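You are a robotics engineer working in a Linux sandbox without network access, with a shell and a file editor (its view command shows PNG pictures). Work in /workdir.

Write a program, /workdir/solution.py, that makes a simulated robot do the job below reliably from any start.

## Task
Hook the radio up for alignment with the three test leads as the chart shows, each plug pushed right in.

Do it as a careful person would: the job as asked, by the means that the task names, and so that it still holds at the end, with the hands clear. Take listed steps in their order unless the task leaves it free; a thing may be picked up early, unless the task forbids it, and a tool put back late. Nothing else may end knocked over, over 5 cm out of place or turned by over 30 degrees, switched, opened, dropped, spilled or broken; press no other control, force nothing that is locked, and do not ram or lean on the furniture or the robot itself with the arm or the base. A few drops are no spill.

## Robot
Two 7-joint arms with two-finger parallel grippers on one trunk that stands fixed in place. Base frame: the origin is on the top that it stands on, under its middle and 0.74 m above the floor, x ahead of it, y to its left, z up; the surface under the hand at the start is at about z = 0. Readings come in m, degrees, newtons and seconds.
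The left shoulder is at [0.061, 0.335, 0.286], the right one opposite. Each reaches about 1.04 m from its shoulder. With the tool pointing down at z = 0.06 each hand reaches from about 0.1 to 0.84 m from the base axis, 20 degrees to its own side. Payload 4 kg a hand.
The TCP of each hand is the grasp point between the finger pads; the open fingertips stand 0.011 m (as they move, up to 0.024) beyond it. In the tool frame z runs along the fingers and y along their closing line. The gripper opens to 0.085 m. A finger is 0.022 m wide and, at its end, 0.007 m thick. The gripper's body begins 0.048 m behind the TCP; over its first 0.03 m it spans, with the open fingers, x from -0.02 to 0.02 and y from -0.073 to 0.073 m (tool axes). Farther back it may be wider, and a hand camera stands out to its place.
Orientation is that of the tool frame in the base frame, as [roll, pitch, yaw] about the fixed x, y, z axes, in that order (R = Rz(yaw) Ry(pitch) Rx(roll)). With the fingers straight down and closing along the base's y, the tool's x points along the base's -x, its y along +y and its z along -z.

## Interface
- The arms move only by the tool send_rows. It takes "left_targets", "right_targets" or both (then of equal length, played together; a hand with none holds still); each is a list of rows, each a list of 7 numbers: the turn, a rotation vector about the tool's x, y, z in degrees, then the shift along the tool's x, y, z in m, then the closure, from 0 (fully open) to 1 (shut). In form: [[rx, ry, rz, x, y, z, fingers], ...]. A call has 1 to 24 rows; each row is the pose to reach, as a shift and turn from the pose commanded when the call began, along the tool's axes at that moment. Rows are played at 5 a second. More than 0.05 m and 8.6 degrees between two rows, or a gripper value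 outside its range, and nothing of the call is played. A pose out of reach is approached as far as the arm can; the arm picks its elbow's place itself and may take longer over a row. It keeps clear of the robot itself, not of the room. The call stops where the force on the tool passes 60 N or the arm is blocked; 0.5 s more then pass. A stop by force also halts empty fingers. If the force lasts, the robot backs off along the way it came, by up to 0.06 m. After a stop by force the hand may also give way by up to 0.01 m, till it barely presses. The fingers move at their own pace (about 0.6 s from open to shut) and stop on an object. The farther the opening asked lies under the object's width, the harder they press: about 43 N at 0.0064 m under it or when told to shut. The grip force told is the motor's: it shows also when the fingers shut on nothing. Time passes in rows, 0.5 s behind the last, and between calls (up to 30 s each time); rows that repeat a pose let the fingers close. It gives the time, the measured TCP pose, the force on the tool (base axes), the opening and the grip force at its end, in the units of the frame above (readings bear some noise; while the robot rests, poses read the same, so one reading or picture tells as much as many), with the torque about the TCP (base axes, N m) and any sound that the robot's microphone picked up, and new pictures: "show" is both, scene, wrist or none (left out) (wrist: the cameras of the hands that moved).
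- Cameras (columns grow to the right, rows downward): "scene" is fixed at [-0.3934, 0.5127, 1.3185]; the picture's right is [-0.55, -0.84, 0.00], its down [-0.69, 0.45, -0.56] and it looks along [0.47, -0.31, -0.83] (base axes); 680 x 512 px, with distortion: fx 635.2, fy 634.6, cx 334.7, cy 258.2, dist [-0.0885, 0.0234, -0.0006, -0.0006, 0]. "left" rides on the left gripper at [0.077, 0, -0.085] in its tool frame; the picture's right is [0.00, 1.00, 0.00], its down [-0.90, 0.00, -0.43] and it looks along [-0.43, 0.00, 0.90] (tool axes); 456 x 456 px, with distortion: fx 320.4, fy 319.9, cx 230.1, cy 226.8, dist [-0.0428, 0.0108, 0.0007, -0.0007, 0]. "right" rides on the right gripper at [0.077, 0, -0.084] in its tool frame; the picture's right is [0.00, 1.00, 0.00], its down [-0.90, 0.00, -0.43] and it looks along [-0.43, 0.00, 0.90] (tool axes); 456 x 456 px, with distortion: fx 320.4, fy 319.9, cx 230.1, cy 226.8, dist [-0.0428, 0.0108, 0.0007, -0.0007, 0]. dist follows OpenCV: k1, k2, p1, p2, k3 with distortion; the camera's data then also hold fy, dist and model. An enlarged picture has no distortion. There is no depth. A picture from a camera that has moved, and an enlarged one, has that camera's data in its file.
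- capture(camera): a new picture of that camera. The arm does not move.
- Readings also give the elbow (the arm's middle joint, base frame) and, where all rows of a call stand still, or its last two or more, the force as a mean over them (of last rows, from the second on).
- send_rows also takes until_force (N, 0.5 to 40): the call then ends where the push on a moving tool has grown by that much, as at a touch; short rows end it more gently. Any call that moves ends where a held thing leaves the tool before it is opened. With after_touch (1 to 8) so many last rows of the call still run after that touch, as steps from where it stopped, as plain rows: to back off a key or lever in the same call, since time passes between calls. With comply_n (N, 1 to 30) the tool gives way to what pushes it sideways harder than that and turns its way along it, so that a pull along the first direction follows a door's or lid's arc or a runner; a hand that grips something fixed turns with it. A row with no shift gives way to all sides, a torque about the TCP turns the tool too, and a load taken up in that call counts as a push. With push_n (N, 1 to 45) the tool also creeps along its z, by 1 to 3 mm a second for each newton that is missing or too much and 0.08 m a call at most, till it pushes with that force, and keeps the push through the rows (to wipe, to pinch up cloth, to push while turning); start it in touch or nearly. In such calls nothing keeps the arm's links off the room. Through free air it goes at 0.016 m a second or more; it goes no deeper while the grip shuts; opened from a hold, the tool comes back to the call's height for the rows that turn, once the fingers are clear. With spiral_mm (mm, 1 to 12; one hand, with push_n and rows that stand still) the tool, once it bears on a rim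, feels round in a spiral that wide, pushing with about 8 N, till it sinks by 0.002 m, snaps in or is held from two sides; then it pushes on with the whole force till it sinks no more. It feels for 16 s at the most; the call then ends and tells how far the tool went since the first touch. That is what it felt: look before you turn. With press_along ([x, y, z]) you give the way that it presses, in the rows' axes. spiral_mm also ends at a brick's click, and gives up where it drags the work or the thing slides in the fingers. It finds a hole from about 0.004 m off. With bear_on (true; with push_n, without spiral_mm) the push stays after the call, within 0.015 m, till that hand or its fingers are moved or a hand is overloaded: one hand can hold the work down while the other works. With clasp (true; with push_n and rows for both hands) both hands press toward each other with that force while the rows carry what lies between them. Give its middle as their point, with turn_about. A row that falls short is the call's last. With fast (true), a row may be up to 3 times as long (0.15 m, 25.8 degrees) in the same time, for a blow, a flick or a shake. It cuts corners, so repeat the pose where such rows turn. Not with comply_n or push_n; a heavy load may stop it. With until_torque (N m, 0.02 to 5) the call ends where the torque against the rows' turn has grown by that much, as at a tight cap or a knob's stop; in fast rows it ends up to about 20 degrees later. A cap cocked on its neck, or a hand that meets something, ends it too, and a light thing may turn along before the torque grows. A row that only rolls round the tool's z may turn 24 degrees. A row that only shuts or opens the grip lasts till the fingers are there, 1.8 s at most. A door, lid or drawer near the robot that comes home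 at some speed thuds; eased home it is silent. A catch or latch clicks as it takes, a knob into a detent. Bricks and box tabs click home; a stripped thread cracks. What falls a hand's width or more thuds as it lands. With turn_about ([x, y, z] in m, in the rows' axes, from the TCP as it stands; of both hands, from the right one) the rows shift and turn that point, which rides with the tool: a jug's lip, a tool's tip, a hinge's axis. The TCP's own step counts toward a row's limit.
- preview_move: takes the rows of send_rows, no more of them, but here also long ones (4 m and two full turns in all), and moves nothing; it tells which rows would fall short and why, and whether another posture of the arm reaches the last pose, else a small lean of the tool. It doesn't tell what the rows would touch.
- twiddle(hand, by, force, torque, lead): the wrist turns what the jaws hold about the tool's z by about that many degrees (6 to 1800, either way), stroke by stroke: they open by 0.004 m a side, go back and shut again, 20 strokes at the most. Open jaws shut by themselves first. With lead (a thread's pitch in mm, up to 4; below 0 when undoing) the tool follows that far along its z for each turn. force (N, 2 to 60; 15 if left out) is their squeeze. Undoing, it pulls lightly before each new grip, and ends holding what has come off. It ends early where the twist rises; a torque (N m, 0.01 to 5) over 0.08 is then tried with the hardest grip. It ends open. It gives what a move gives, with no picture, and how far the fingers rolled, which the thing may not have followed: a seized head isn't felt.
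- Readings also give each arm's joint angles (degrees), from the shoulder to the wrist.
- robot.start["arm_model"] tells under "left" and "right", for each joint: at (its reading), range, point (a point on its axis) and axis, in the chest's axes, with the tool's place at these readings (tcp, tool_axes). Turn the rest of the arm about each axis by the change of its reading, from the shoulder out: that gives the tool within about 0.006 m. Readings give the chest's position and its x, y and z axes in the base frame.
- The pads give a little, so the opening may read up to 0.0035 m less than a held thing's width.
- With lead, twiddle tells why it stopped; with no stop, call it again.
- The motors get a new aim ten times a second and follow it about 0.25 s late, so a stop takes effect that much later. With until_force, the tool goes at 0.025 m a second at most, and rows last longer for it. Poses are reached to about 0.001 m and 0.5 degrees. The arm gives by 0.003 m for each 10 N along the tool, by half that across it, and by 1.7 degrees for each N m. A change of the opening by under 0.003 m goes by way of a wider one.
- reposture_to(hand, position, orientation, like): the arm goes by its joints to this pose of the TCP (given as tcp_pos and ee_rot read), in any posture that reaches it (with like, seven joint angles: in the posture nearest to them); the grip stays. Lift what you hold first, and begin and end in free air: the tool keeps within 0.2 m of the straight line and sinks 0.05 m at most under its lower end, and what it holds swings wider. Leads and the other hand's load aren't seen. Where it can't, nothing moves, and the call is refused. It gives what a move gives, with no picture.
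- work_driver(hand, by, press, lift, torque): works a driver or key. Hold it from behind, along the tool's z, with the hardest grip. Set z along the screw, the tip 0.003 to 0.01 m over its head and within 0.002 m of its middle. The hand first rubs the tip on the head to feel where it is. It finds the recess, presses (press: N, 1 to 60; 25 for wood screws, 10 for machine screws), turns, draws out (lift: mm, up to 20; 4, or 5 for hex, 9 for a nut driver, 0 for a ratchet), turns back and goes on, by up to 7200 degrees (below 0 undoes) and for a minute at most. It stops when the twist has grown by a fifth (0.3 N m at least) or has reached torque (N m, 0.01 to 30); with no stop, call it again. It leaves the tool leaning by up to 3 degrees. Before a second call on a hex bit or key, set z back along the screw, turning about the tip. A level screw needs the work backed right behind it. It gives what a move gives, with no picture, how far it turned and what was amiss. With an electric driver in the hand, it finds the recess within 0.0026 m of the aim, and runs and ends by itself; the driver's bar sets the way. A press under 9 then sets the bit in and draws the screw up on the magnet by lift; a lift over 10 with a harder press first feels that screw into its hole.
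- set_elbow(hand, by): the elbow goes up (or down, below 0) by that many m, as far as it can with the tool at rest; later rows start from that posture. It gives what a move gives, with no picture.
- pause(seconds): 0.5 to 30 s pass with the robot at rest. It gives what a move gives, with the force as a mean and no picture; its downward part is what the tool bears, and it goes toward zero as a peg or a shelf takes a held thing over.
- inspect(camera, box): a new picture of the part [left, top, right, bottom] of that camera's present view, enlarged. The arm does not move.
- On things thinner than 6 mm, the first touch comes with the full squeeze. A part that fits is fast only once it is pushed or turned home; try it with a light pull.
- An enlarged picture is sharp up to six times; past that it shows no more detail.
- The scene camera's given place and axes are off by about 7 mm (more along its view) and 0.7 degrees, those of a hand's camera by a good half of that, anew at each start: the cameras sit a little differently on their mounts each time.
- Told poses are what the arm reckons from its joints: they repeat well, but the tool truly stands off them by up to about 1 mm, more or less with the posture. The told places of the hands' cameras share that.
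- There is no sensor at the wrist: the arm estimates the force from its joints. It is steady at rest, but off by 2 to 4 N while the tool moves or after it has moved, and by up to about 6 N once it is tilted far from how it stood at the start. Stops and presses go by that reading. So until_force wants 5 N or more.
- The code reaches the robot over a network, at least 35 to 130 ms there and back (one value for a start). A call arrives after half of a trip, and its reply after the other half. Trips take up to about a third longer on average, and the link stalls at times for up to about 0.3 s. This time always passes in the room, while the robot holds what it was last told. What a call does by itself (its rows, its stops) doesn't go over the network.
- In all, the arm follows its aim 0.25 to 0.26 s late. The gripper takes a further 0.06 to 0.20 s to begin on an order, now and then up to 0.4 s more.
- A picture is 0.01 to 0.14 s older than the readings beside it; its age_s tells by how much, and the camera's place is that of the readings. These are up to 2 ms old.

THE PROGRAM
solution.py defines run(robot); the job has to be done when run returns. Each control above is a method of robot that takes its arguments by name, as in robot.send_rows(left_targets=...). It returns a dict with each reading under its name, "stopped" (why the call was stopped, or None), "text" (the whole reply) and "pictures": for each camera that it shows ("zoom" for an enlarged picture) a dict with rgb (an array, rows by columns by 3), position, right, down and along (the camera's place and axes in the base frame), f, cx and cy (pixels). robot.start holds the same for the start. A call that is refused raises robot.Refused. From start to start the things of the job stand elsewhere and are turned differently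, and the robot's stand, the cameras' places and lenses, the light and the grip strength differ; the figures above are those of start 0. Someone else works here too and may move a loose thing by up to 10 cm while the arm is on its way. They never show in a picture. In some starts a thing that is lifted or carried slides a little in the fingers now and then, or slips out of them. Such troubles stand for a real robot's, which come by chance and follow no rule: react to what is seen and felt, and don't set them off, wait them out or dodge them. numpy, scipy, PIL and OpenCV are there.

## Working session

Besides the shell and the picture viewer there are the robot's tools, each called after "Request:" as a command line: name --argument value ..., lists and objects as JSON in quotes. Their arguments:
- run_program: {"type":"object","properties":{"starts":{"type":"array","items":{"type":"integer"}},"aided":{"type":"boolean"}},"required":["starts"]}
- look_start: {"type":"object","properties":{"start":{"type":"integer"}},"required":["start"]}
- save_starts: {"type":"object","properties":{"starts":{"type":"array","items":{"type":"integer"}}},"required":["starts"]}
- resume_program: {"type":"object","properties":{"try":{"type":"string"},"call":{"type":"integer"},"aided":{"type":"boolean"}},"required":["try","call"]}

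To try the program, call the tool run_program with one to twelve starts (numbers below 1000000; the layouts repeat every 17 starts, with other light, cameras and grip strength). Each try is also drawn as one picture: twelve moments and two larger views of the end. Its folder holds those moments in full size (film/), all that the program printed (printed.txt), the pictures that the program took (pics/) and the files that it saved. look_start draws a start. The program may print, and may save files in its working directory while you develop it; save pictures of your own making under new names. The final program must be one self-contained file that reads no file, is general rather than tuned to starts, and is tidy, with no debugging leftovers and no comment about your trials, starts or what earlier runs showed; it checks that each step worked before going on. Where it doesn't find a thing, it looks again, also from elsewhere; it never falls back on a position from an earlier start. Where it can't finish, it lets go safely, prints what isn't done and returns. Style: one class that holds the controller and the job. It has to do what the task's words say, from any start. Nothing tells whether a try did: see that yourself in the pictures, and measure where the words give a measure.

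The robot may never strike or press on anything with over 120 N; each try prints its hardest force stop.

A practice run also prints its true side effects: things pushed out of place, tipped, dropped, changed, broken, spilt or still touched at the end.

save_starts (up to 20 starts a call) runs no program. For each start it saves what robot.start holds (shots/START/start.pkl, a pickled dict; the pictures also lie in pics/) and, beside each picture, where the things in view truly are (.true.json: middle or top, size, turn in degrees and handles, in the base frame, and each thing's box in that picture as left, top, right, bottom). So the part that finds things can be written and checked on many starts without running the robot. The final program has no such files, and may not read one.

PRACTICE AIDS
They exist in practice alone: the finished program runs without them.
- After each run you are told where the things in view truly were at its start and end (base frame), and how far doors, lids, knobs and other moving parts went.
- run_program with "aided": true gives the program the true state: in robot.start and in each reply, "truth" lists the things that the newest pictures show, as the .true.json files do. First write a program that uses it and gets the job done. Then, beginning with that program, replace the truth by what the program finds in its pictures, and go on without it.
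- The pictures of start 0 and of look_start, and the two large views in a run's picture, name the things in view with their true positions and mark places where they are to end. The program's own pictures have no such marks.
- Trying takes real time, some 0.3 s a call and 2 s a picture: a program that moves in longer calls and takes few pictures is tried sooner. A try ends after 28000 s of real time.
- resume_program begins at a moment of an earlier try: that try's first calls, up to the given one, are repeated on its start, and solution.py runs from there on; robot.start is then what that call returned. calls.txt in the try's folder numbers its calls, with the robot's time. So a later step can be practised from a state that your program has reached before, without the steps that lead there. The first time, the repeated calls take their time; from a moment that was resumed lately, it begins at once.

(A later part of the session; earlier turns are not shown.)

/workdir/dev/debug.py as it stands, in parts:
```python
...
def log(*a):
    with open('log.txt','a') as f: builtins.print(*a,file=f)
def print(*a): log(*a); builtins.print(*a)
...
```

Request:
run_program --starts '[1001,7006,13000,14001,15002,16003,17004,18005,19006,20007,21008,22009]'

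```text
start 1001: the program ran to its end; ended at 410 s after 232 calls; force stops 0; side effects: none; picture: runs/022_start1001/film.png
truly, at the start (base frame, m): red test lead middle [0.349, 0.456, 0.003]; red plug middle [0.247, 0.511, 0.007], turned -105.0 degrees; red plug middle [0.233, 0.458, 0.007], turned -105.0 degrees; yellow test lead middle [0.401, 0.316, 0.003]; yellow plug middle [0.299, 0.392, 0.007], turned -114.0 degrees; yellow plug middle [0.277, 0.342, 0.007], turned -114.0 degrees; blue test lead middle [0.458, -0.63, 0.003]; blue plug middle [0.361, -0.55, 0.007], turned -117.0 degrees; blue plug middle [0.336, -0.599, 0.007], turned -117.0 degrees; hook-up chart middle [0.449, -0.078, 0.133], turned -93.0 degrees; output meter middle [0.235, -0.194, 0.046], turned -90.0 degrees; signal generator middle [0.237, 0.181, 0.046], turned -90.0 degrees; portable radio middle [0.236, 0.001, 0.046], turned -90.0 degrees; test board middle [0.236, -0.087, 0.006], turned -90.0 degrees; test speaker middle [0.235, -0.364, 0.04], turned -90.0 degrees
truly, at the end (base frame, m): red test lead middle [0.241, 0.096, 0.099]; red plug middle [0.196, 0.061, 0.084], turned 55.0 degrees; yellow test lead middle [0.246, -0.127, 0.104]; yellow plug middle [0.196, -0.059, 0.074], turned 141.0 degrees; yellow plug middle [0.195, -0.194, 0.074], turned 38.0 degrees; blue test lead middle [0.248, -0.298, 0.102]; blue plug middle [0.195, -0.254, 0.074], turned -176.0 degrees; blue plug middle [0.195, -0.364, 0.074], turned 39.0 degrees; test speaker middle [0.235, -0.364, 0.04], turned -90.0 degrees; output meter middle [0.235, -0.194, 0.046], turned -90.0 degrees; signal generator middle [0.237, 0.181, 0.046], turned -90.0 degrees
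All six plugs are in.

start 7006: the program ran to its end; ended at 420 s after 237 calls; force stops 0; side effects: none; picture: runs/022_start7006/film.png
truly, at the start (base frame, m): red test lead middle [0.288, 0.58, 0.003]; red plug middle [0.195, 0.624, 0.007], turned -120.0 degrees; red plug middle [0.167, 0.576, 0.007], turned -120.0 degrees; yellow test lead middle [0.434, 0.533, 0.003]; yellow plug middle [0.308, 0.546, 0.007], turned -84.0 degrees; yellow plug middle [0.314, 0.492, 0.007], turned -84.0 degrees; blue test lead middle [0.29, -0.385, 0.003]; blue plug middle [0.167, -0.415, 0.007], turned -64.0 degrees; blue plug middle [0.192, -0.464, 0.007], turned -64.0 degrees; hook-up chart middle [0.444, 0.036, 0.133], turned -91.0 degrees; output meter middle [0.23, -0.052, 0.046], turned -90.0 degrees; portable radio middle [0.23, 0.143, 0.046], turned -90.0 degrees; test board middle [0.23, 0.055, 0.006], turned -90.0 degrees; test speaker middle [0.23, -0.222, 0.04], turned -90.0 degrees
truly, at the end (base frame, m): red test lead middle [0.229, 0.234, 0.1]; red plug middle [0.19, 0.285, 0.084], turned 122.0 degrees; red plug middle [0.19, 0.203, 0.084], turned 52.0 degrees; yellow test lead middle [0.227, 0.01, 0.1]; yellow plug middle [0.19, 0.083, 0.074], turned 111.0 degrees; yellow plug middle [0.19, -0.052, 0.074], turned 61.0 degrees; blue test lead middle [0.236, -0.159, 0.1]; blue plug middle [0.19, -0.112, 0.074], turned 151.0 degrees; blue plug middle [0.19, -0.222, 0.074], turned 69.0 degrees; signal generator middle [0.23, 0.323, 0.046], turned -90.0 degrees; test speaker middle [0.23, -0.222, 0.04], turned -90.0 degrees; portable radio middle [0.23, 0.143, 0.046], turned -90.0 degrees
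All six plugs are in.

start 13000: the program ran to its end; ended at 385 s after 238 calls; force stops 0; side effects: none; picture: runs/022_start13000/film.png
truly, at the start (base frame, m): red test lead middle [0.235, 0.252, 0.003]; yellow test lead middle [0.452, 0.242, 0.003]; yellow plug middle [0.352, 0.32, 0.007], turned -115.0 degrees; yellow plug middle [0.329, 0.27, 0.007], turned -115.0 degrees; blue test lead middle [0.382, -0.614, 0.003]; blue plug middle [0.26, -0.648, 0.007], turned -62.0 degrees; blue plug middle [0.286, -0.697, 0.007], turned -62.0 degrees; signal generator middle [0.222, 0.072, 0.046], turned -90.0 degrees; test speaker middle [0.225, -0.473, 0.04], turned -90.0 degrees; hook-up chart middle [0.435, -0.148, 0.133], turned -93.0 degrees; portable radio middle [0.223, -0.108, 0.046], turned -90.0 degrees
truly, at the end (base frame, m): red test lead middle [0.23, -0.005, 0.097]; red plug middle [0.182, 0.034, 0.084], turned 121.0 degrees; red plug middle [0.183, -0.048, 0.084], turned 46.0 degrees; yellow test lead middle [0.236, -0.24, 0.105]; yellow plug middle [0.183, -0.168, 0.074], turned 151.0 degrees; yellow plug middle [0.184, -0.303, 0.074], turned 34.0 degrees; blue test lead middle [0.234, -0.409, 0.102]; blue plug middle [0.184, -0.363, 0.074], turned 148.0 degrees; blue plug middle [0.185, -0.473, 0.074], turned 39.0 degrees; test speaker middle [0.225, -0.473, 0.04], turned -90.0 degrees; output meter middle [0.224, -0.303, 0.046], turned -90.0 degrees; hook-up chart middle [0.435, -0.148, 0.133], turned -93.0 degrees; test board middle [0.223, -0.196, 0.006], turned -90.0 degrees; folded blue t-shirt middle [0.238, 0.738, 0.029], turned -89.0 degrees; yellow polishing cloth middle [0.569, 0.561, 0.017], its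 own corners [[0.551, 0.566, 0.001], [0.525, 0.491, 0.001], [0.628, 0.552, 0.001], [0.66, 0.613, 0.001]], 22% lying open
All six plugs are in.

start 14001: the program ran to its end; ended at 432 s after 245 calls; force stops 0; side effects: none; picture: runs/022_start14001/film.png
truly, at the start (base frame, m): red test lead middle [0.427, 0.304, 0.003]; red plug middle [0.357, 0.397, 0.007], turned -129.0 degrees; red plug middle [0.322, 0.354, 0.007], turned -129.0 degrees; yellow test lead middle [0.257, 0.212, 0.003]; blue test lead middle [0.312, -0.604, 0.003]; blue plug middle [0.194, -0.647, 0.007], turned -57.0 degrees; blue plug middle [0.224, -0.693, 0.007], turned -57.0 degrees; signal generator middle [0.231, 0.057, 0.046], turned -89.0 degrees; test speaker middle [0.238, -0.488, 0.04], turned -89.0 degrees; hook-up chart middle [0.45, -0.2, 0.133], turned -93.0 degrees; portable radio middle [0.233, -0.123, 0.046], turned -89.0 degrees
truly, at the end (base frame, m): red test lead middle [0.245, -0.025, 0.107]; red plug middle [0.191, 0.018, 0.084], turned 121.0 degrees; red plug middle [0.192, -0.064, 0.084], turned 2.0 degrees; yellow test lead middle [0.246, -0.254, 0.104]; yellow plug middle [0.194, -0.184, 0.074], turned 151.0 degrees; yellow plug middle [0.196, -0.319, 0.074], turned 38.0 degrees; blue test lead middle [0.246, -0.421, 0.102]; blue plug middle [0.196, -0.379, 0.074], turned 149.0 degrees; blue plug middle [0.198, -0.489, 0.074], turned 39.0 degrees; test speaker middle [0.238, -0.488, 0.04], turned -89.0 degrees; output meter middle [0.236, -0.318, 0.046], turned -89.0 degrees; hook-up chart middle [0.45, -0.2, 0.133], turned -93.0 degrees; test board middle [0.234, -0.211, 0.006], turned -89.0 degrees; folded blue t-shirt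 middle [0.238, 0.738, 0.029], turned -89.0 degrees; yellow polishing cloth middle [0.569, 0.561, 0.017], its own corners [[0.551, 0.566, 0.001], [0.525, 0.491, 0.001], [0.628, 0.552, 0.001], [0.66, 0.613, 0.001]], 22% lying open; portable radio middle [0.233, -0.123, 0.046], turned -89.0 degrees
All six plugs are in.

start 15002: the program ran to its end; ended at 441 s after 238 calls; force stops 0; side effects: none; picture: runs/022_start15002/film.png
truly, at the start (base frame, m): red test lead middle [0.433, 0.63, 0.003]; red plug middle [0.335, 0.693, 0.007], turned -109.0 degrees; red plug middle [0.317, 0.641, 0.007], turned -109.0 degrees; yellow test lead middle [0.241, 0.581, 0.003]; yellow plug middle [0.12, 0.618, 0.007], turned -94.0 degrees; yellow plug middle [0.116, 0.563, 0.007], turned -94.0 degrees; blue test lead middle [0.458, -0.373, 0.003]; blue plug middle [0.349, -0.31, 0.007], turned -108.0 degrees; blue plug middle [0.332, -0.362, 0.007], turned -108.0 degrees; hook-up chart middle [0.449, 0.125, 0.133], turned -96.0 degrees; output meter middle [0.229, -0.029, 0.046], turned -89.0 degrees; test board middle [0.227, 0.078, 0.006], turned -89.0 degrees; portable radio middle [0.226, 0.166, 0.046], turned -89.0 degrees; test speaker middle [0.231, -0.199, 0.04], turned -89.0 degrees; signal generator middle [0.223, 0.346, 0.046], turned -89.0 degrees
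truly, at the end (base frame, m): red test lead middle [0.236, 0.256, 0.101]; red plug middle [0.184, 0.307, 0.084], turned 121.0 degrees; red plug middle [0.185, 0.225, 0.084], turned 5.0 degrees; yellow test lead middle [0.224, 0.033, 0.1]; yellow plug middle [0.187, 0.105, 0.074], turned 111.0 degrees; yellow plug middle [0.189, -0.03, 0.074], turned 77.0 degrees; blue test lead middle [0.238, -0.138, 0.1]; blue plug middle [0.19, -0.09, 0.074], turned 152.0 degrees; blue plug middle [0.191, -0.2, 0.074], turned 69.0 degrees; signal generator middle [0.223, 0.346, 0.046], turned -89.0 degrees; test speaker middle [0.231, -0.199, 0.04], turned -89.0 degrees; portable radio middle [0.226, 0.166, 0.046], turned -89.0 degrees; hook-up chart middle [0.449, 0.125, 0.133], turned -96.0 degrees
All six plugs are in.

start 16003: the program ran to its end; ended at 428 s after 238 calls; force stops 0; side effects: none; picture: runs/022_start16003/film.png
truly, at the start (base frame, m): red test lead middle [0.466, 0.724, 0.003]; red plug middle [0.351, 0.705, 0.007], turned -67.0 degrees; red plug middle [0.373, 0.654, 0.007], turned -67.0 degrees; yellow test lead middle [0.256, 0.616, 0.003]; yellow plug middle [0.129, 0.612, 0.007], turned -76.0 degrees; yellow plug middle [0.143, 0.558, 0.007], turned -76.0 degrees; blue test lead middle [0.29, -0.298, 0.003]; blue plug middle [0.206, -0.393, 0.007], turned -54.0 degrees; hook-up chart middle [0.439, 0.123, 0.133], turned -89.0 degrees; output meter middle [0.236, 0.01, 0.046], turned -90.0 degrees; portable radio middle [0.234, 0.205, 0.046], turned -90.0 degrees; test board middle [0.235, 0.117, 0.006], turned -90.0 degrees; test speaker middle [0.237, -0.16, 0.04], turned -90.0 degrees
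truly, at the end (base frame, m): red test lead middle [0.248, 0.291, 0.103]; red plug middle [0.193, 0.347, 0.084], turned 141.0 degrees; red plug middle [0.194, 0.265, 0.084], turned -2.0 degrees; yellow test lead middle [0.234, 0.076, 0.102]; yellow plug middle [0.195, 0.145, 0.074], turned 111.0 degrees; yellow plug middle [0.196, 0.01, 0.074], turned 54.0 degrees; blue test lead middle [0.241, -0.099, 0.1]; blue plug middle [0.196, -0.05, 0.074], turned 140.0 degrees; blue plug middle [0.197, -0.16, 0.074], turned 69.0 degrees; signal generator middle [0.233, 0.385, 0.046], turned -90.0 degrees; test speaker middle [0.237, -0.16, 0.04], turned -90.0 degrees; portable radio middle [0.234, 0.205, 0.046], turned -90.0 degrees; hook-up chart middle [0.439, 0.123, 0.133], turned -89.0 degrees
All six plugs are in.

start 17004: the program ran to its end; ended at 416 s after 229 calls; force stops 0; side effects: none; picture: runs/022_start17004/film.png
truly, at the start (base frame, m): red test lead middle [0.426, 0.592, 0.003]; red plug middle [0.31, 0.602, 0.007], turned -82.0 degrees; red plug middle [0.318, 0.548, 0.007], turned -82.0 degrees; yellow test lead middle [0.453, 0.478, 0.003]; yellow plug middle [0.327, 0.473, 0.007], turned -75.0 degrees; yellow plug middle [0.341, 0.42, 0.007], turned -75.0 degrees; blue test lead middle [0.438, -0.527, 0.003]; blue plug middle [0.33, -0.462, 0.007], turned -108.0 degrees; blue plug middle [0.313, -0.514, 0.007], turned -108.0 degrees; hook-up chart middle [0.444, 0.137, 0.133], turned -91.0 degrees; portable radio middle [0.229, 0.079, 0.046], turned -89.0 degrees; output meter middle [0.231, -0.116, 0.046], turned -89.0 degrees; test board middle [0.23, -0.009, 0.006], turned -89.0 degrees; signal generator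 middle [0.227, 0.259, 0.046], turned -89.0 degrees; test speaker middle [0.233, -0.286, 0.04], turned -89.0 degrees
truly, at the end (base frame, m): red test lead middle [0.236, 0.175, 0.101]; red plug middle [0.188, 0.221, 0.084], turned 111.0 degrees; red plug middle [0.188, 0.138, 0.084], turned 21.0 degrees; yellow test lead middle [0.239, -0.05, 0.105]; yellow plug middle [0.19, 0.019, 0.074], turned 121.0 degrees; yellow plug middle [0.191, -0.116, 0.074], turned 34.0 degrees; blue test lead middle [0.242, -0.226, 0.101]; blue plug middle [0.192, -0.176, 0.074], turned 172.0 degrees; blue plug middle [0.193, -0.286, 0.074], turned 58.0 degrees; test speaker middle [0.233, -0.286, 0.04], turned -89.0 degrees; signal generator middle [0.227, 0.259, 0.046], turned -89.0 degrees; hook-up chart middle [0.444, 0.137, 0.133], turned -91.0 degrees
All six plugs are in.

start 18005: the program ran to its end; ended at 202 s after 101 calls; force stops 0; side effects: none; picture: runs/022_start18005/film.png
truly, at the start (base frame, m): red test lead middle [0.288, 0.581, 0.003]; red plug middle [0.195, 0.624, 0.007], turned -120.0 degrees; red plug middle [0.167, 0.576, 0.007], turned -120.0 degrees; yellow test lead middle [0.434, 0.533, 0.003]; yellow plug middle [0.308, 0.546, 0.007], turned -84.0 degrees; yellow plug middle [0.314, 0.492, 0.007], turned -84.0 degrees; blue test lead middle [0.29, -0.384, 0.003]; blue plug middle [0.167, -0.415, 0.007], turned -64.0 degrees; blue plug middle [0.192, -0.464, 0.007], turned -64.0 degrees; hook-up chart middle [0.444, 0.036, 0.133], turned -91.0 degrees; output meter middle [0.23, -0.052, 0.046], turned -90.0 degrees; portable radio middle [0.23, 0.143, 0.046], turned -90.0 degrees; test board middle [0.23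, 0.055, 0.006], turned -90.0 degrees; test speaker middle [0.23, -0.222, 0.04], turned -90.0 degrees
truly, at the end (base frame, m): red test lead middle [0.174, 0.25, 0.077]; red plug middle [0.19, 0.285, 0.084], turned 110.0 degrees; red plug middle [0.27, 0.287, 0.075], turned -110.0 degrees; yellow test lead middle [0.434, 0.533, 0.003]; yellow plug middle [0.308, 0.546, 0.007], turned -84.0 degrees; yellow plug middle [0.314, 0.492, 0.007], turned -84.0 degrees; blue test lead middle [0.29, -0.384, 0.003]; blue plug middle [0.167, -0.415, 0.007], turned -64.0 degrees; blue plug middle [0.192, -0.464, 0.007], turned -64.0 degrees; signal generator middle [0.23, 0.323, 0.046], turned -90.0 degrees; portable radio middle [0.23, 0.143, 0.046], turned -90.0 degrees; test board middle [0.23, 0.055, 0.006], turned -90.0 degrees; hook-up chart middle [0.444, 0.036, 0.133], turned -91.0 degrees; output meter middle [0.23, -0.052, 0.046], turned -90.0 degrees; test speaker middle [0.23, -0.222, 0.04], turned -90.0 degrees
Setback: the right hand missed the red plug.
Setback: the right hand finds no way to lay the plug down.
Setback: the red plug is not where it was.
Setback: the red plug is not where it was.
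CUT

start 19006: the program ran to its end; ended at 395 s after 224 calls; force stops 0; side effects: none; picture: runs/022_start19006/film.png
truly, at the start (base frame, m): red test lead middle [0.27, 0.414, 0.003]; red plug middle [0.16, 0.415, 0.007], turned -88.0 degrees; red plug middle [0.162, 0.36, 0.007], turned -88.0 degrees; yellow test lead middle [0.376, 0.29, 0.003]; yellow plug middle [0.282, 0.374, 0.007], turned -120.0 degrees; yellow plug middle [0.255, 0.326, 0.007], turned -120.0 degrees; blue test lead middle [0.401, -0.556, 0.003]; blue plug middle [0.278, -0.527, 0.007], turned -91.0 degrees; blue plug middle [0.278, -0.582, 0.007], turned -91.0 degrees; hook-up chart middle [0.446, -0.091, 0.133], turned -89.0 degrees; portable radio middle [0.234, -0.025, 0.046], turned -92.0 degrees; output meter middle [0.229, -0.22, 0.046], turned -92.0 degrees; test board middle [0.232, -0.113, 0.006], turned -92.0 degrees; signal generator middle [0.239, 0.155, 0.046], turned -92.0 degrees; test speaker middle [0.225, -0.39, 0.04], turned -92.0 degrees
truly, at the end (base frame, m): red test lead middle [0.231, 0.06, 0.1]; red plug middle [0.198, 0.118, 0.084], turned 120.0 degrees; red plug middle [0.196, 0.036, 0.084], turned 91.0 degrees; yellow test lead middle [0.242, -0.156, 0.105]; yellow plug middle [0.193, -0.084, 0.074], turned 141.0 degrees; yellow plug middle [0.189, -0.219, 0.074], turned 25.0 degrees; blue test lead middle [0.239, -0.324, 0.102]; blue plug middle [0.188, -0.279, 0.074], turned 168.0 degrees; blue plug middle [0.185, -0.389, 0.074], turned 40.0 degrees; test speaker middle [0.225, -0.39, 0.04], turned -92.0 degrees; output meter middle [0.229, -0.22, 0.046], turned -91.0 degrees; signal generator middle [0.239,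 0.155, 0.046], turned -91.0 degrees
All six plugs are in.

start 20007: the program ran to its end; ended at 395 s after 234 calls; force stops 0; side effects: none; picture: runs/022_start20007/film.png
truly, at the start (base frame, m): red test lead middle [0.349, 0.456, 0.003]; red plug middle [0.247, 0.511, 0.007], turned -105.0 degrees; red plug middle [0.233, 0.458, 0.007], turned -105.0 degrees; yellow test lead middle [0.401, 0.316, 0.003]; yellow plug middle [0.299, 0.392, 0.007], turned -114.0 degrees; yellow plug middle [0.277, 0.342, 0.007], turned -114.0 degrees; blue test lead middle [0.458, -0.63, 0.003]; blue plug middle [0.361, -0.55, 0.007], turned -117.0 degrees; blue plug middle [0.336, -0.599, 0.007], turned -117.0 degrees; hook-up chart middle [0.449, -0.078, 0.133], turned -93.0 degrees; output meter middle [0.235, -0.194, 0.046], turned -90.0 degrees; test board middle [0.236, -0.087, 0.006], turned -90.0 degrees; portable radio middle [0.236, 0.001, 0.046], turned -90.0 degrees; test speaker middle [0.235, -0.364, 0.04], turned -90.0 degrees; signal generator middle [0.237, 0.181, 0.046], turned -90.0 degrees
truly, at the end (base frame, m): red test lead middle [0.24, 0.107, 0.104]; red plug middle [0.196, 0.143, 0.084], turned 110.0 degrees; red plug middle [0.196, 0.061, 0.084], turned 36.0 degrees; yellow test lead middle [0.246, -0.129, 0.105]; yellow plug middle [0.196, -0.059, 0.074], turned 140.0 degrees; yellow plug middle [0.195, -0.194, 0.074], turned 38.0 degrees; blue test lead middle [0.248, -0.297, 0.102]; blue plug middle [0.195, -0.254, 0.074], turned -172.0 degrees; blue plug middle [0.195, -0.363, 0.074], turned 40.0 degrees; test speaker middle [0.235, -0.364, 0.04], turned -90.0 degrees; output meter middle [0.235, -0.194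, 0.046], turned -90.0 degrees; signal generator middle [0.237, 0.181, 0.046], turned -90.0 degrees
All six plugs are in.

start 21008: the program ran to its end; ended at 447 s after 247 calls; force stops 0; side effects: none; picture: runs/022_start21008/film.png
truly, at the start (base frame, m): red test lead middle [0.351, 0.512, 0.003]; red plug middle [0.274, 0.601, 0.007], turned -125.0 degrees; red plug middle [0.243, 0.556, 0.007], turned -125.0 degrees; yellow test lead middle [0.371, 0.406, 0.003]; yellow plug middle [0.263, 0.472, 0.007], turned -109.0 degrees; yellow plug middle [0.245, 0.42, 0.007], turned -109.0 degrees; blue test lead middle [0.314, -0.448, 0.003]; blue plug middle [0.215, -0.528, 0.007], turned -64.0 degrees; folded blue t-shirt middle [0.238, 0.938, 0.029], turned -89.0 degrees; test speaker middle [0.232, -0.282, 0.04], turned -89.0 degrees
truly, at the end (base frame, m): red test lead middle [0.232, 0.181, 0.102]; red plug middle [0.184, 0.224, 0.084], turned 111.0 degrees; red plug middle [0.185, 0.142, 0.084], turned 22.0 degrees; yellow test lead middle [0.236, -0.045, 0.105]; yellow plug middle [0.187, 0.022, 0.074], turned 121.0 degrees; yellow plug middle [0.19, -0.113, 0.074], turned 34.0 degrees; blue test lead middle [0.241, -0.221, 0.103]; blue plug middle [0.19, -0.173, 0.074], turned 161.0 degrees; blue plug middle [0.192, -0.283, 0.074], turned 59.0 degrees; test speaker middle [0.232, -0.282, 0.04], turned -89.0 degrees; signal generator middle [0.223, 0.263, 0.046], turned -89.0 degrees
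All six plugs are in.

start 22009: the program ran to its end; ended at 391 s after 232 calls; force stops 0; side effects: none; picture: runs/022_start22009/film.png
truly, at the start (base frame, m): red test lead middle [0.381, 0.43, 0.003]; red plug middle [0.291, 0.502, 0.007], turned -112.0 degrees; red plug middle [0.265, 0.452, 0.007], turned -114.0 degrees; yellow test lead middle [0.385, 0.387, 0.005]; yellow plug middle [0.26, 0.407, 0.007], turned -91.0 degrees; yellow plug middle [0.264, 0.351, 0.007], turned -84.0 degrees; blue test lead middle [0.392, -0.584, 0.003]; blue plug middle [0.273, -0.541, 0.007], turned -97.0 degrees; blue plug middle [0.266, -0.596, 0.007], turned -97.0 degrees; hook-up chart middle [0.448, -0.056, 0.133], turned -87.0 degrees; output meter middle [0.231, -0.213, 0.046], turned -91.0 degrees; test board middle [0.233, -0.106, 0.006], turned -91.0 degrees; portable radio middle [0.233, -0.018, 0.046], turned -91.0 degrees; test speaker middle [0.229, -0.383, 0.04], turned -91.0 degrees; signal generator middle [0.235, 0.162, 0.046], turned -91.0 degrees
truly, at the end (base frame, m): red test lead middle [0.239, 0.077, 0.099]; red plug middle [0.195, 0.124, 0.084], turned 111.0 degrees; red plug middle [0.194, 0.042, 0.084], turned 57.0 degrees; yellow test lead middle [0.243, -0.147, 0.103]; yellow plug middle [0.193, -0.078, 0.074], turned 141.0 degrees; yellow plug middle [0.191, -0.213, 0.074], turned 44.0 degrees; blue test lead middle [0.243, -0.318, 0.102]; blue plug middle [0.191, -0.273, 0.074], turned 179.0 degrees; blue plug middle [0.19, -0.383, 0.074], turned 40.0 degrees; test speaker middle [0.23, -0.383, 0.04], turned -91.0 degrees; output meter middle [0.231, -0.214, 0.046], turned -91.0 degrees; signal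 generator middle [0.235, 0.161, 0.046], turned -91.0 degrees
All six plugs are in.
```

```bash
cd /workdir && cut -c1-190 runs/022_start18005/log.txt; ls runs/022_start18005
```

```text
  #0 18.8 left look over the bench [0.205 0.179 0.394] way -180 q [ 23 -18 -18 104  -2  90 140] w 0.0853 cpu 0.4
    look 5 survey left 
      see_fingers [1.8 1.9 1.9]
  #5 22.8 right look over the bench [ 0.205 -0.18   0.394] way 180 q [ 22 -18 -17 104  -2  89 141] w 0.0853 cpu 0.4
    look 8 survey right 
      see_fingers [ 3.9 -3.8  6.4]
      locate [ 0.231  0.056 -0.133] 0.84
      locate [ 0.348  0.036 -1.267] 0.79
 STEP after call 8 red
  #8 30.2 right its rest [ 0.299 -0.451  0.343] way -90 q [ -8  -7  16 106   2  80 114] w 0.0853 cpu 0.5
  #9 37.6 left look for the red lead [0.22  0.602 0.348] way -60 q [-32   8  45  94 -16  91 138] w 0.0853 cpu 0.6
    look 12 search left 
    look 13 search left []
      see_plug [166.6 578.1   6.9] [-0.86  0.51  0.  ] 0.91
    look 14 search left []
      see_plug [194.6 625.7   7.2] [-0.86  0.51  0.  ] 0.89
  #15 53.0 left the red plug [0.23  0.606 0.068] way 149 q [  17   69   60  114   -8   49 -109] w 0.0335 cpu 0.7
    look 19 look_again left []
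      see_plug [194.8 624.5   6.8] [-0.86  0.51 -0.  ] 0.93
   feel [ 0.1  0.  -0.6] [-0.6 -0.2  2.3]
 STEP after call 22 red
  #22 67.7 left lift the lead [0.16  0.607 0.53 ] way -170 q [  -6  -17   57   74   -2  103 -128] w 0.014 cpu 0.8
  #24 74.9 left offer the lead [0.239 0.238 0.529] way 120 q [   6  -28   13   94  -26   97 -121] w 0.014 cpu 0.7
  #27 85.7 right watch the hanging plug [0.287 0.11  0.342] way 74 q [ 28  12 -16 101 -40  53 -98] w 0.06 cpu 0.4
    look 30 hanging_plug right []
      see_plug [278.9 207.5 196.2] [-0.01 -0.27 -0.96] 0.94
    look 31 hanging_plug right []
      see_plug [278.9 206.8 197. ] [-0.01 -0.25 -0.97] 0.94
    look 33 hanging_plug right []
      see_plug [279.2 206.6 197. ] [-0.01 -0.25 -0.97] 0.94
  #33 89.9 right the hanging plug [0.29  0.182 0.261] way 77 q [  50   29  -10   81  -16   60 -127] w 0.06 cpu 0.5
    look 35 hanging_plug right []
      see_plug [279.3 206.1 197. ] [-0.01 -0.26 -0.97] 0.77
    look 36 hanging_plug right []
      see_plug [279.5 205.8 197.4] [-0.01 -0.25 -0.97] 0.73
    look 38 hanging_plug right []
      see_plug [279.3 205.5 197.8] [-0.01 -0.25 -0.97] 0.71
Setback: the right hand missed the red plug.
 STEP after call 42 red
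  #42 105.1 right its rest [ 0.299 -0.45   0.342] way 135 q [   1   -7   24  106    3   80 -113] w 0.034 cpu 0.5
  #44 106.9 left offer the lead [0.24  0.238 0.53 ] way 120 q [   6  -28   14   94  -26   98 -121] w 0.014 cpu 0.7
  #46 113.6 right watch the hanging plug [0.288 0.111 0.343] way 75 q [ 36  12  -7 100 -42  55 -97] w 0.06 cpu 0.5
    look 48 hanging_plug right []
      see_plug [277.7 205.8 196.1] [-0.01 -0.26 -0.97] 0.93
    look 49 hanging_plug right []
      see_plug [277.6 206.  196.1] [-0.01 -0.27 -0.96] 0.93
    look 51 hanging_plug right []
      see_plug [277.6 206.1 195.7] [-0.01 -0.27 -0.96] 0.92
  #51 117.9 right the hanging plug [0.289 0.184 0.263] way 77 q [  54   29   -3   79  -19   63 -125] w 0.06 cpu 0.5
    look 53 hanging_plug right []
      see_plug [278.3 203.5 198.3] [-0.02 -0.24 -0.97] 0.70
    look 54 hanging_plug right []
      see_plug [278.1 204.3 198.1] [-0.02 -0.25 -0.97] 0.72
    look 56 hanging_plug right []
      see_plug [277.9 205.1 196.6] [-0.01 -0.27 -0.96] 0.78
  #58 128.7 left bring its plug down [0.299 0.385 0.279] way 60 q [  5  15  45 107 -19  92 -14] w 0.014 cpu 0.4
 STEP after call 59 red
    look 60 sight_grip left []
      see_gripped [ 0.3 -0.1 -0.1] sw 4.8 0.85
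      held left slant 39.6 [ 6.6 -0.1  0.6]
    look 61 sight_grip right []
      see_gripped [-6.8  0.3 -2.3] sw 0.5 0.83
      held right slant 35.4 [ 2.2  0.3 -2.1]
  #61 133.3 right watch RF OUT [0.277 0.118 0.236] way 30 q [ 24  43 -25  82 -32  76 -62] w 0.014 cpu 0.4
    look 63 follow_instrument right 
      locate [ 0.229  0.323 -0.367] 0.81
  #63 137.9 left RF OUT [0.208 0.291 0.129] way 19 q [ 15  30  26 127 -19  67   8] w 0.014 cpu 0.7
    look 65 sight_plug left []
      see_gripped [-0.6  0.3  0.6] sw -0.5 0.91
      see_socket [-0.3 -0.7  0.2]
    look 66 sight_plug right []
      see_over_socket d [ 1.3  0.1 -0.4] sw -2.0 tip [  0.3   0.6 -19.6]
      held left slant 37.1 [7.4 0.3 0.5]
    look 68 sight_plug left []
      see_gripped [-1.4 -0.3  0.4] sw 1.7 0.88
      see_socket [-0.5 -0.3  0.2]
    look 69 sight_plug right []
      see_over_socket d [ 1.1  0.  -0.4] sw -1.6 tip [ 0.1  0.4 -7.4]
      held left slant 37.3 [7.2 0.1 0.4]
   ! 72 146.2 None snap 0.014 0.014
    F 72 [-2.0, -0.2, 15.0] [-1.1, -1.7, -1.2]
    F 73 [-1.1, 0.3, 22.7] [-1.2, -1.7, -1.1]
   push True [ 0.5  0.2 15.8]
    look 76 seat left []
      see_plug [190.1 285.4  83.4] [ 0.02  0.   -1.  ] 0.83
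  #77 154.1 left withdraw [0.239 0.423 0.227] way 20 q [  1  23  34 111  -4  86  16] w 0.0335 cpu 0.5
 STEP after call 78 red
    look 79 sight_grip right []
      see_gripped [-1.2 -0.3  0.5] sw 2.5 0.80
      held right slant 37.9 [ 0.9  0.1 -1.5]
Setback: the right hand finds no way to lay the plug down.
 STEP after call 79 red
    look 80 sight_grip right []
      see_gripped [-0.4 -0.1  0.1] sw 0.7 0.82
      held right slant 38.6 [ 0.4  0.  -1.3]
  #80 165.2 right lay the plug down [0.277 0.312 0.146] way -90 q [ 39  48 -35 104  13 -11  23] w 0.014 cpu 0.3
   feel [0.5 0.3 0.2] [-2.4 -1.5 -2.9]
 STEP after call 85 red
  #85 179.2 right its rest [ 0.298 -0.449  0.339] way 0 q [-24  -6   3 106   0  80  26] w 0.0335 cpu 0.5
  #88 184.4 left look for the red lead [0.199 0.311 0.347] way 0 q [ 16 -37   0 123   4  80 -16] w 0.0853 cpu 0.6
    look 90 search left 
    look 91 search left []
      see_plug [269.9 287.6  88. ] [ 0.94 -0.34  0.  ] 0.62
      see_plug [270.1 286.8  74.4] [ 0.94 -0.34  0.02] 0.95
  #92 191.0 left the red plug [0.275 0.286 0.156] way -20 q [ 12  17  -2 123   3  60   4] w 0.0344 cpu 0.6
    look 94 look_again left []
      see_plug [276.2 285.3  84. ] [ 0.93 -0.36 -0.  ] 0.36
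      see_plug [270.2 286.7  74.6] [ 0.94 -0.34 -0.02] 0.85
Setback: the red plug is not where it was.
 STEP after call 94 red
  #95 196.1 left look for the red lead [0.191 0.285 0.347] way 0 q [ 12 -37  -7 122   0  80 -18] w 0.0848 cpu 0.5
    look 97 search left 
    look 98 search left []
      see_plug [269.5 286.7  87.8] [ 0.94 -0.34  0.  ] 0.61
      see_plug [269.9 286.7  74.9] [ 0.94 -0.34  0.02] 0.97
  #99 202.2 left the red plug [0.276 0.285 0.157] way -20 q [ 14  17  -1 123   2  60   4] w 0.034 cpu 0.6
    look 101 look_again left []
      see_plug [276.1 284.2  84.4] [ 0.95 -0.32  0.  ] 0.37
      see_plug [270.  286.6  74.4] [ 0.94 -0.34 -0.03] 0.86
Setback: the red plug is not where it was.
 STEP after call 101 red
CUT
wall 314 {'send_rows': [61, 230.7], 'inspect': [34, 41.4], 'reposture_to': [2, 2.4], 'pause': [4, 4.8]} cpu 28.331655968
calls.txt
d005_survey_left.pkl
d008_survey_right.pkl
d012_search_left.pkl
d013_search_left.pkl
d014_search_left.pkl
d019_look_again_left.pkl
d030_hanging_plug_right.pkl
d031_hanging_plug_right.pkl
d033_hanging_plug_right.pkl
d035_hanging_plug_right.pkl
d036_hanging_plug_right.pkl
d038_hanging_plug_right.pkl
d048_hanging_plug_right.pkl
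d049_hanging_plug_right.pkl
d051_hanging_plug_right.pkl
d053_hanging_plug_right.pkl
d054_hanging_plug_right.pkl
d056_hanging_plug_right.pkl
d060_sight_grip_left.pkl
d061_sight_grip_right.pkl
d063_follow_instrument_right.pkl
d065_sight_plug_left.pkl
d066_sight_plug_right.pkl
d068_sight_plug_left.pkl
d069_sight_plug_right.pkl
d076_seat_left.pkl
d079_sight_grip_right.pkl
d080_sight_grip_right.pkl
d090_search_left.pkl
d091_search_left.pkl
d094_look_again_left.pkl
d097_search_left.pkl
d098_search_left.pkl
d101_look_again_left.pkl
film
film.png
log.txt
pics
printed.txt
s008.pkl
s022.pkl
s042.pkl
s059.pkl
s078.pkl
s079.pkl
s085.pkl
s094.pkl
s101.pkl
solution.py
```

```bash
cd /workdir && cat dev/pk.py; D=runs/022_start18005; python3 dev/pk.py dev/v.png 4 380 $D/d030* $D/d038* $D/d056* $D/d061* $D/d079* $D/d090* $D/d091* $D/d094*; sed -n 36,46p $D/calls.txt | cut -c1-300
```

```text
import sys,pickle,numpy as np,cv2
out,nc,sz=sys.argv[1],int(sys.argv[2]),int(sys.argv[3])
ims=[]
for f in sys.argv[4:]:
    d=pickle.load(open(f,'rb')); im=cv2.resize(np.ascontiguousarray(d['view'][0][...,::-1]),(sz,sz),interpolation=cv2.INTER_AREA)
    cv2.putText(im,f.split('/')[-1][:-4],(3,12),0,.4,(255,255,255),1); ims.append(im)
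while len(ims)%nc: ims.append(ims[0]*0)
cv2.imwrite(out,np.vstack([np.hstack(ims[i:i+nc]) for i in range(0,len(ims),nc)]))
36 90.3 s inspect
37 91.6 s pause
38 91.7 s inspect
39 93.8 s send_rows
40 95.2 s send_rows
41 96.6 s send_rows
42 98.2 s send_rows
43 101.9 s send_rows
44 105.1 s send_rows
45 106.9 s send_rows
46 108.3 s send_rows
```

View /workdir/dev/v.png

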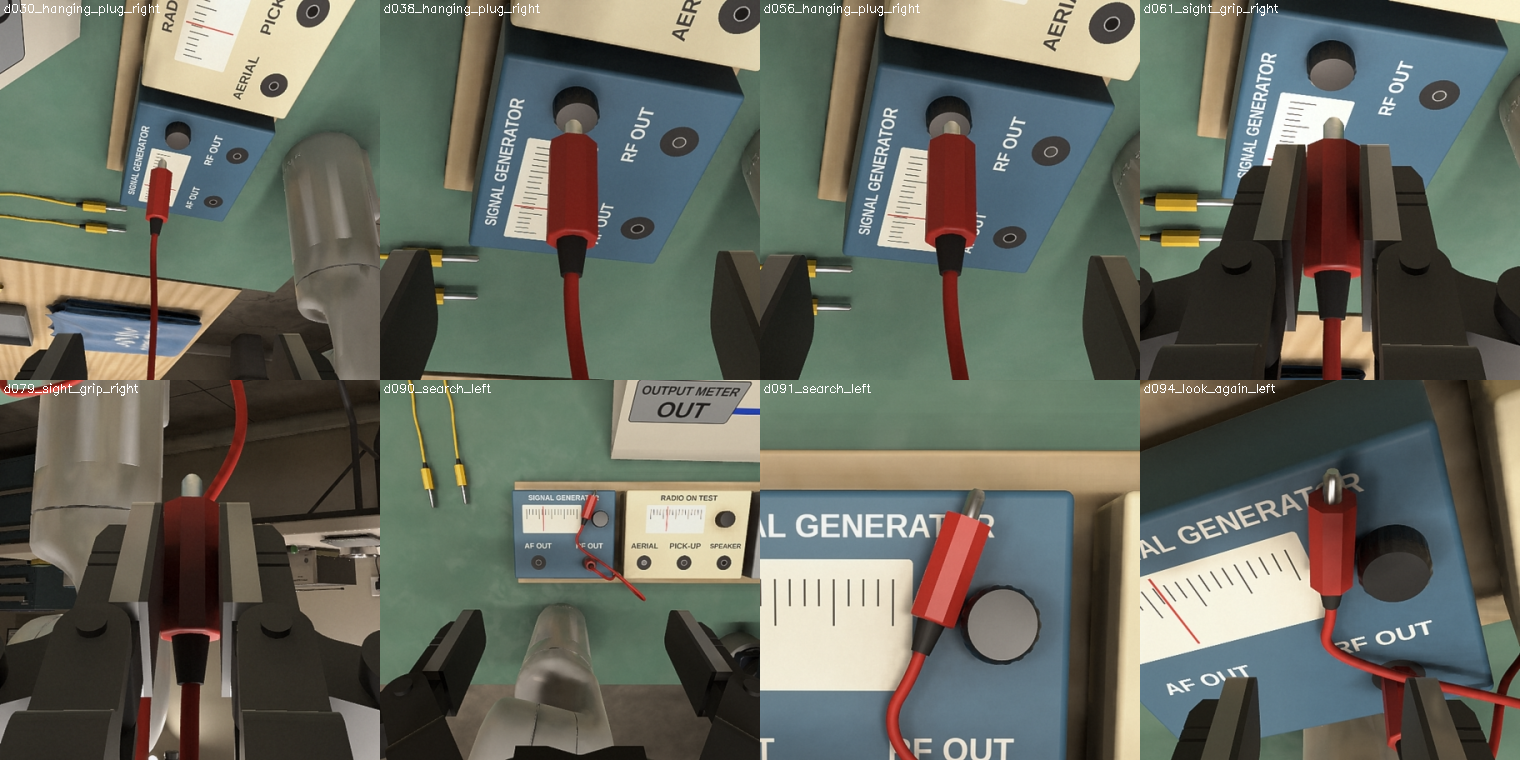

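```bash
cd /workdir && for d in runs/022_*; do echo -n "${d#runs/022_start} "; grep see_fingers $d/log.txt | sed 's/ *see_fingers//' | tr '\n' ' '; echo; python3 - $d <<'EOF'
import sys,re
L=open(sys.argv[1]+'/log.txt').read().splitlines()
for i,l in enumerate(L):
    if 'bring its plug down' in l:
        giver='left' if ' left ' in l else 'right'
        h=[x.strip() for x in L[i:i+9] if 'held' in x]
        print('   ',L[i-1].strip()[9:],'|',[x[5:] for x in h if giver not in x][:1],'giver',[x[5:] for x in h if giver in x][:1])
EOF
done; cat dev/lib.py | head -40
```

```text
1001  [ 0.7  2.9 -3. ]  [ 2.5 -0.9  1.7] 
    [ 262.3 -240.   198.2] [-0.01 -0.   -1.  ] 0.78 | ['left slant 34.9 [ 9.8 -0.  -0.4]'] giver ['right slant 42.9 [ 6.3 -0.3  0.6]']
    [ 260.6 -153.3  195.4] [ 0.    0.01 -1.  ] 0.92 | ['right slant 36.1 [ 8.6 -0.1 -0.7]'] giver ['left slant 39.5 [ 5.7 -0.2  0.9]']
    [261.3  48.5 191.5] [-0.02  0.03 -1.  ] 0.67 | ['right slant 37.9 [ 8.3 -0.1  1. ]'] giver ['left slant 37.9 [ 5.3 -0.1  0.1]']
13000  [ 3.2 -0.4 -6.3]  [ 0.3  4.7 -0.6] 
    [ 303.5 -301.6  191.7] [-0.02 -0.   -1.  ] 0.81 | ['left slant 34.5 [ 9.3  0.1 -0.5]'] giver ['right slant 36.9 [ 4.7 -0.1  0.1]']
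    [ 300.3 -314.2  196.4] [-0.05  0.   -1.  ] 0.89 | ['right slant 35.1 [ 9.1 -0.  -0.4]'] giver ['left slant 39.9 [ 7.6  0.  -1.3]']
    [267.1 -56.4 187. ] [-0.  0. -1.] 0.78 | ['right slant 31.4 [11.1  0.  -1.4]'] giver ['left slant 36.3 [ 4.8  0.1 -0. ]']
14001  [-8.3 -2.5 10.9]  [-3.8  2.   9.3] 
    [ 302.7 -266.5  189.3] [-0.03  0.   -1.  ] 0.85 | ['left slant 35.8 [ 9.4  0.1 -0.6]'] giver ['right slant 40.8 [5.6 0.3 0.3]']
    [ 298.9 -326.4  195.2] [ 0.01  0.   -1.  ] 0.90 | ['right slant 33.6 [10.5  0.3 -0.8]'] giver ['left slant 39.1 [ 6.  -0.1  0.8]']
    [249.6 -69.7 188.4] [ 0.03  0.01 -1.  ] 0.74 | ['right slant 33.0 [10.5  0.2 -2. ]'] giver ['left slant 35.2 [6.  0.1 0.4]']
15002  None  [-0.4 -2.6  2. ]  [ 5.1  2.3 -1.3]  [-0.   0.1  0. ] 
    [263.2 218.7 196.9] [-0.01 -0.01 -1.  ] 0.74 | ['right slant 33.2 [10.5 -0.1 -1.6]'] giver ['left slant 39.6 [ 5.2 -0.1  1.2]']
    [267.3 -76.1 188.1] [-0.01  0.01 -1.  ] 0.83 | ['left slant 33.8 [ 9.8  0.2 -0.8]'] giver ['right slant 40.4 [ 6.5 -0.1 -0.4]']
    [254.7   7.  188.2] [-0. -0. -1.] 0.80 | ['right slant 33.0 [ 9.  -0.1 -0.6]'] giver ['left slant 37.1 [ 4.9 -0.1  0.4]']
16003  [ 4.7  1.4 -6.7]  [ 2.7 -2.8 -1.5] 
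    [309.6 247.6 183.6] [-0.01 -0.03 -1.  ] 0.74 | ['right slant 34.3 [12.   0.  -2.5]'] giver ['left slant 46.7 [ 6.7 -0.  -0.9]']
    [264.  -37.6 189.4] [-0.01 -0.   -1.  ] 0.77 | ['left slant 35.0 [ 9.3  0.  -0.3]'] giver ['right slant 35.2 [5.3 0.1 0.8]']
    [294.1  -5.6 189.1] [ 0.01 -0.01 -1.  ] 0.87 | ['right slant 32.4 [10.7  0.2 -1.8]'] giver ['left slant 38.4 [ 6.9 -0.2  0.5]']
17004  [ 3.4 -1.7 -8.9]  [ 1.2  0.3 -2.5] 
    [ 259.9 -165.3  194.5] [-0.01 -0.01 -1.  ] 0.87 | ['left slant 34.5 [10.5 -0.1 -1.1]'] giver ['right slant 39.4 [6.3 0.1 3.6]']
    [260.8 128.5 195.8] [-0.02  0.01 -1.  ] 0.79 | ['right slant 35.4 [ 9.6 -0.  -0.7]'] giver ['left slant 39.4 [ 6.8 -0.   0.4]']
    [256.6 -80.4 186.4] [ 0.    0.02 -1.  ] 0.84 | ['right slant 36.4 [ 9.7  0.1 -0.6]'] giver ['left slant 40.5 [6.7 0.  0.6]']
18005  [1.8 1.9 1.9]  [ 3.9 -3.8  6.4] 
    [277.9 205.1 196.6] [-0.01 -0.27 -0.96] 0.78 | ['right slant 35.4 [ 2.2  0.3 -2.1]'] giver ['left slant 39.6 [ 6.6 -0.1  0.6]']
19006  [-3.8  0.1  4.5]  [ 6.9 -1.3 -6.7] 
    [ 268.6 -268.1  196.2] [-0.02 -0.   -1.  ] 0.87 | ['left slant 34.3 [10.4  0.1 -0. ]'] giver ['right slant 45.1 [5.4 0.2 4.5]']
    [ 292.5 -231.4  193.7] [ 0.03  0.01 -1.  ] 0.82 | ['right slant 33.8 [11.1 -0.  -2.1]'] giver ['left slant 37.0 [6.  0.4 1. ]']
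    [273.8  24.1 187.9] [-0.12 -0.12 -0.99] 0.80 | ['right slant 33.7 [10.8 -0.1 -1.7]'] giver ['left slant 41.3 [ 5.2 -0.   1.5]']
20007  [-1.3  1.2  0.4]  [-0.8  2.2 -3.5] 
    [ 265.1 -237.4  197.6] [-0.01 -0.   -1.  ] 0.75 | ['left slant 36.0 [ 9.5  0.3 -0.1]'] giver ['right slant 44.4 [ 7.1  0.2 -0.7]']
    [ 260.6 -154.2  186.7] [ 0.01  0.02 -1.  ] 0.91 | ['right slant 33.7 [ 9.6  0.3 -1.1]'] giver ['left slant 37.2 [5.3 0.2 0.8]']
    [255.6  51.2 188.4] [ 0.01  0.01 -1.  ] 0.77 | ['right slant 34.4 [10.1  0.2 -0.4]'] giver ['left slant 36.4 [ 5.1  0.2 -0.2]']
21008  [-3.5 -0.9  8.7]  [-3.5  2.5  5. ] 
    [ 263.9 -156.4  189.9] [ 0.   -0.01 -1.  ] 0.80 | ['left slant 36.3 [8.7 0.1 0.2]'] giver ['right slant 37.9 [5.2 0.2 1.3]']
    [257.6 136.1 199.1] [-0.01  0.03 -1.  ] 0.68 | ['right slant 36.1 [7.5 0.2 0.9]'] giver ['left slant 37.9 [ 5.4  0.  -0. ]']
    [261.8 -69.1 188.7] [ 0.    0.02 -1.  ] 0.85 | ['right slant 36.0 [ 8.7 -0.1 -0.2]'] giver ['left slant 38.6 [5.3 0.  0.4]']
22009  [ 0.8 -0.2  2.1]  [2.4 2.4 2.1] 
    [ 264.4 -264.   198. ] [-0.01  0.01 -1.  ] 0.81 | ['left slant 34.8 [10.1 -0.  -0.7]'] giver ['right slant 39.2 [6.2 0.  0.7]']
    [ 263.6 -169.7  197.8] [-0.01  0.02 -1.  ] 0.92 | ['right slant 34.3 [ 9.9  0.1 -0.1]'] giver ['left slant 36.5 [ 5.7  0.1 -0.1]']
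    [259.   33.4 189. ] [-0.02  0.01 -1.  ] 0.75 | ['right slant 35.5 [ 9.4  0.3 -0.4]'] giver ['left slant 37.5 [ 4.7 -0.1  0.9]']
7006  [ 3.   1.4 -0.6]  [ 6.8 -1.9 -2.7] 
    [270.8 199.2 198.3] [-0.1  -0.24 -0.96] 0.83 | ['right slant 33.8 [10.2 -0.1 -0.6]'] giver ['left slant 37.9 [ 4.8 -0.1  0.4]']
    [ 263.6 -104.   190.3] [-0.01 -0.01 -1.  ] 0.80 | ['left slant 35.1 [ 9.6 -0.1  0.2]'] giver ['right slant 37.1 [ 5.5 -0.2 -0.1]']
    [260.6 -14.3 188.3] [ 0.01  0.   -1.  ] 0.85 | ['right slant 34.1 [ 9.8 -0.1 -0.9]'] giver ['left slant 37.4 [ 6.  -0.1  0.9]']
import pickle,glob,json,sys,time
for _f in ('p1_head','p2_room','p3_vis'): exec(compile(open(f'/workdir/dev/{_f}.py').read(),_f,'exec'))
np.set_printoptions(suppress=True,linewidth=200,precision=2)
def mkview(p,shift=np.zeros(3)):
    rgb=p['rgb']
    if 'dist' in p:
        K=np.array([[p['f'],0,p['cx']],[0,p['fy'],p['cy']],[0,0,1]]); K2=K.copy(); K2[1,1]=p['f']
        rgb=cv2.undistort(rgb,K,np.array(p['dist']),None,K2)
    A=picture_axes(p)
    return View(np.float32(rgb),np.array(p['position'])+shift,A,p['f'],np.array([p['cx'],p['cy']]))
def pose(st,h): return np.array(st[h+'_tcp_pos']),Rotation.from_euler('xyz',st[h+'_ee_rot'],degrees=True).as_matrix()
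def draw(view,shapes,text='',gamma=.7,size=None):
    im=np.ascontiguousarray((255*(view.rgb[...,::-1]/255)**gamma).astype(np.uint8))
    for c in shapes:
        w,n=(plug_outline if len(c)==64 else outline)(view,c)
        for p in project(view,w@c): cv2.circle(im,tuple(int(round(x*16)) for x in np.clip(p,-1e4,1e4)),10,(0,255,0),-1,cv2.LINE_AA,4)
    if size: im=cv2.resize(im,(size,size),interpolation=cv2.INTER_AREA)
    cv2.putText(im,text,(3,12),0,.4,(255,0,255),1); return im
def mont(ims,nc,out='/workdir/dev/v.png'):
    ims=list(ims)
    while len(ims)%nc: ims.append(ims[0]*0)
    cv2.imwrite(out,np.vstack([np.hstack(ims[i:i+nc]) for i in range(0,len(ims),nc)]))
def tplaces(T):
    out={}
    for t in T:
        for k in INSTRUMENTS:
            if k in t['name']: out[k]=np.array([*t['centre'][:2],t.get('yaw',0)+90])
    return out
def tsock(places,name):
    k,o=SOCKETS[name]; return placed(places[k],np.array([SOCKET_ROW,o,PANEL_HEIGHT]))
def calib(run):
    out={}
    for h,k in (('right',2),('left',5)):
        d=pickle.load(open(glob.glob(f'{run}/d00{k}_*')[0],'rb')); out[h]=see_fingers(mkview(d['pic']),*pose(d['st'],h))
    return out
def load(f,cal):
    d=pickle.load(open(f,'rb')); return d,mkview(d['pic'],-pose(d['st'],d['cam'])[1]@cal[d['cam']])
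def tplugs(T,colour):
    out=[]
    for t in T:
```

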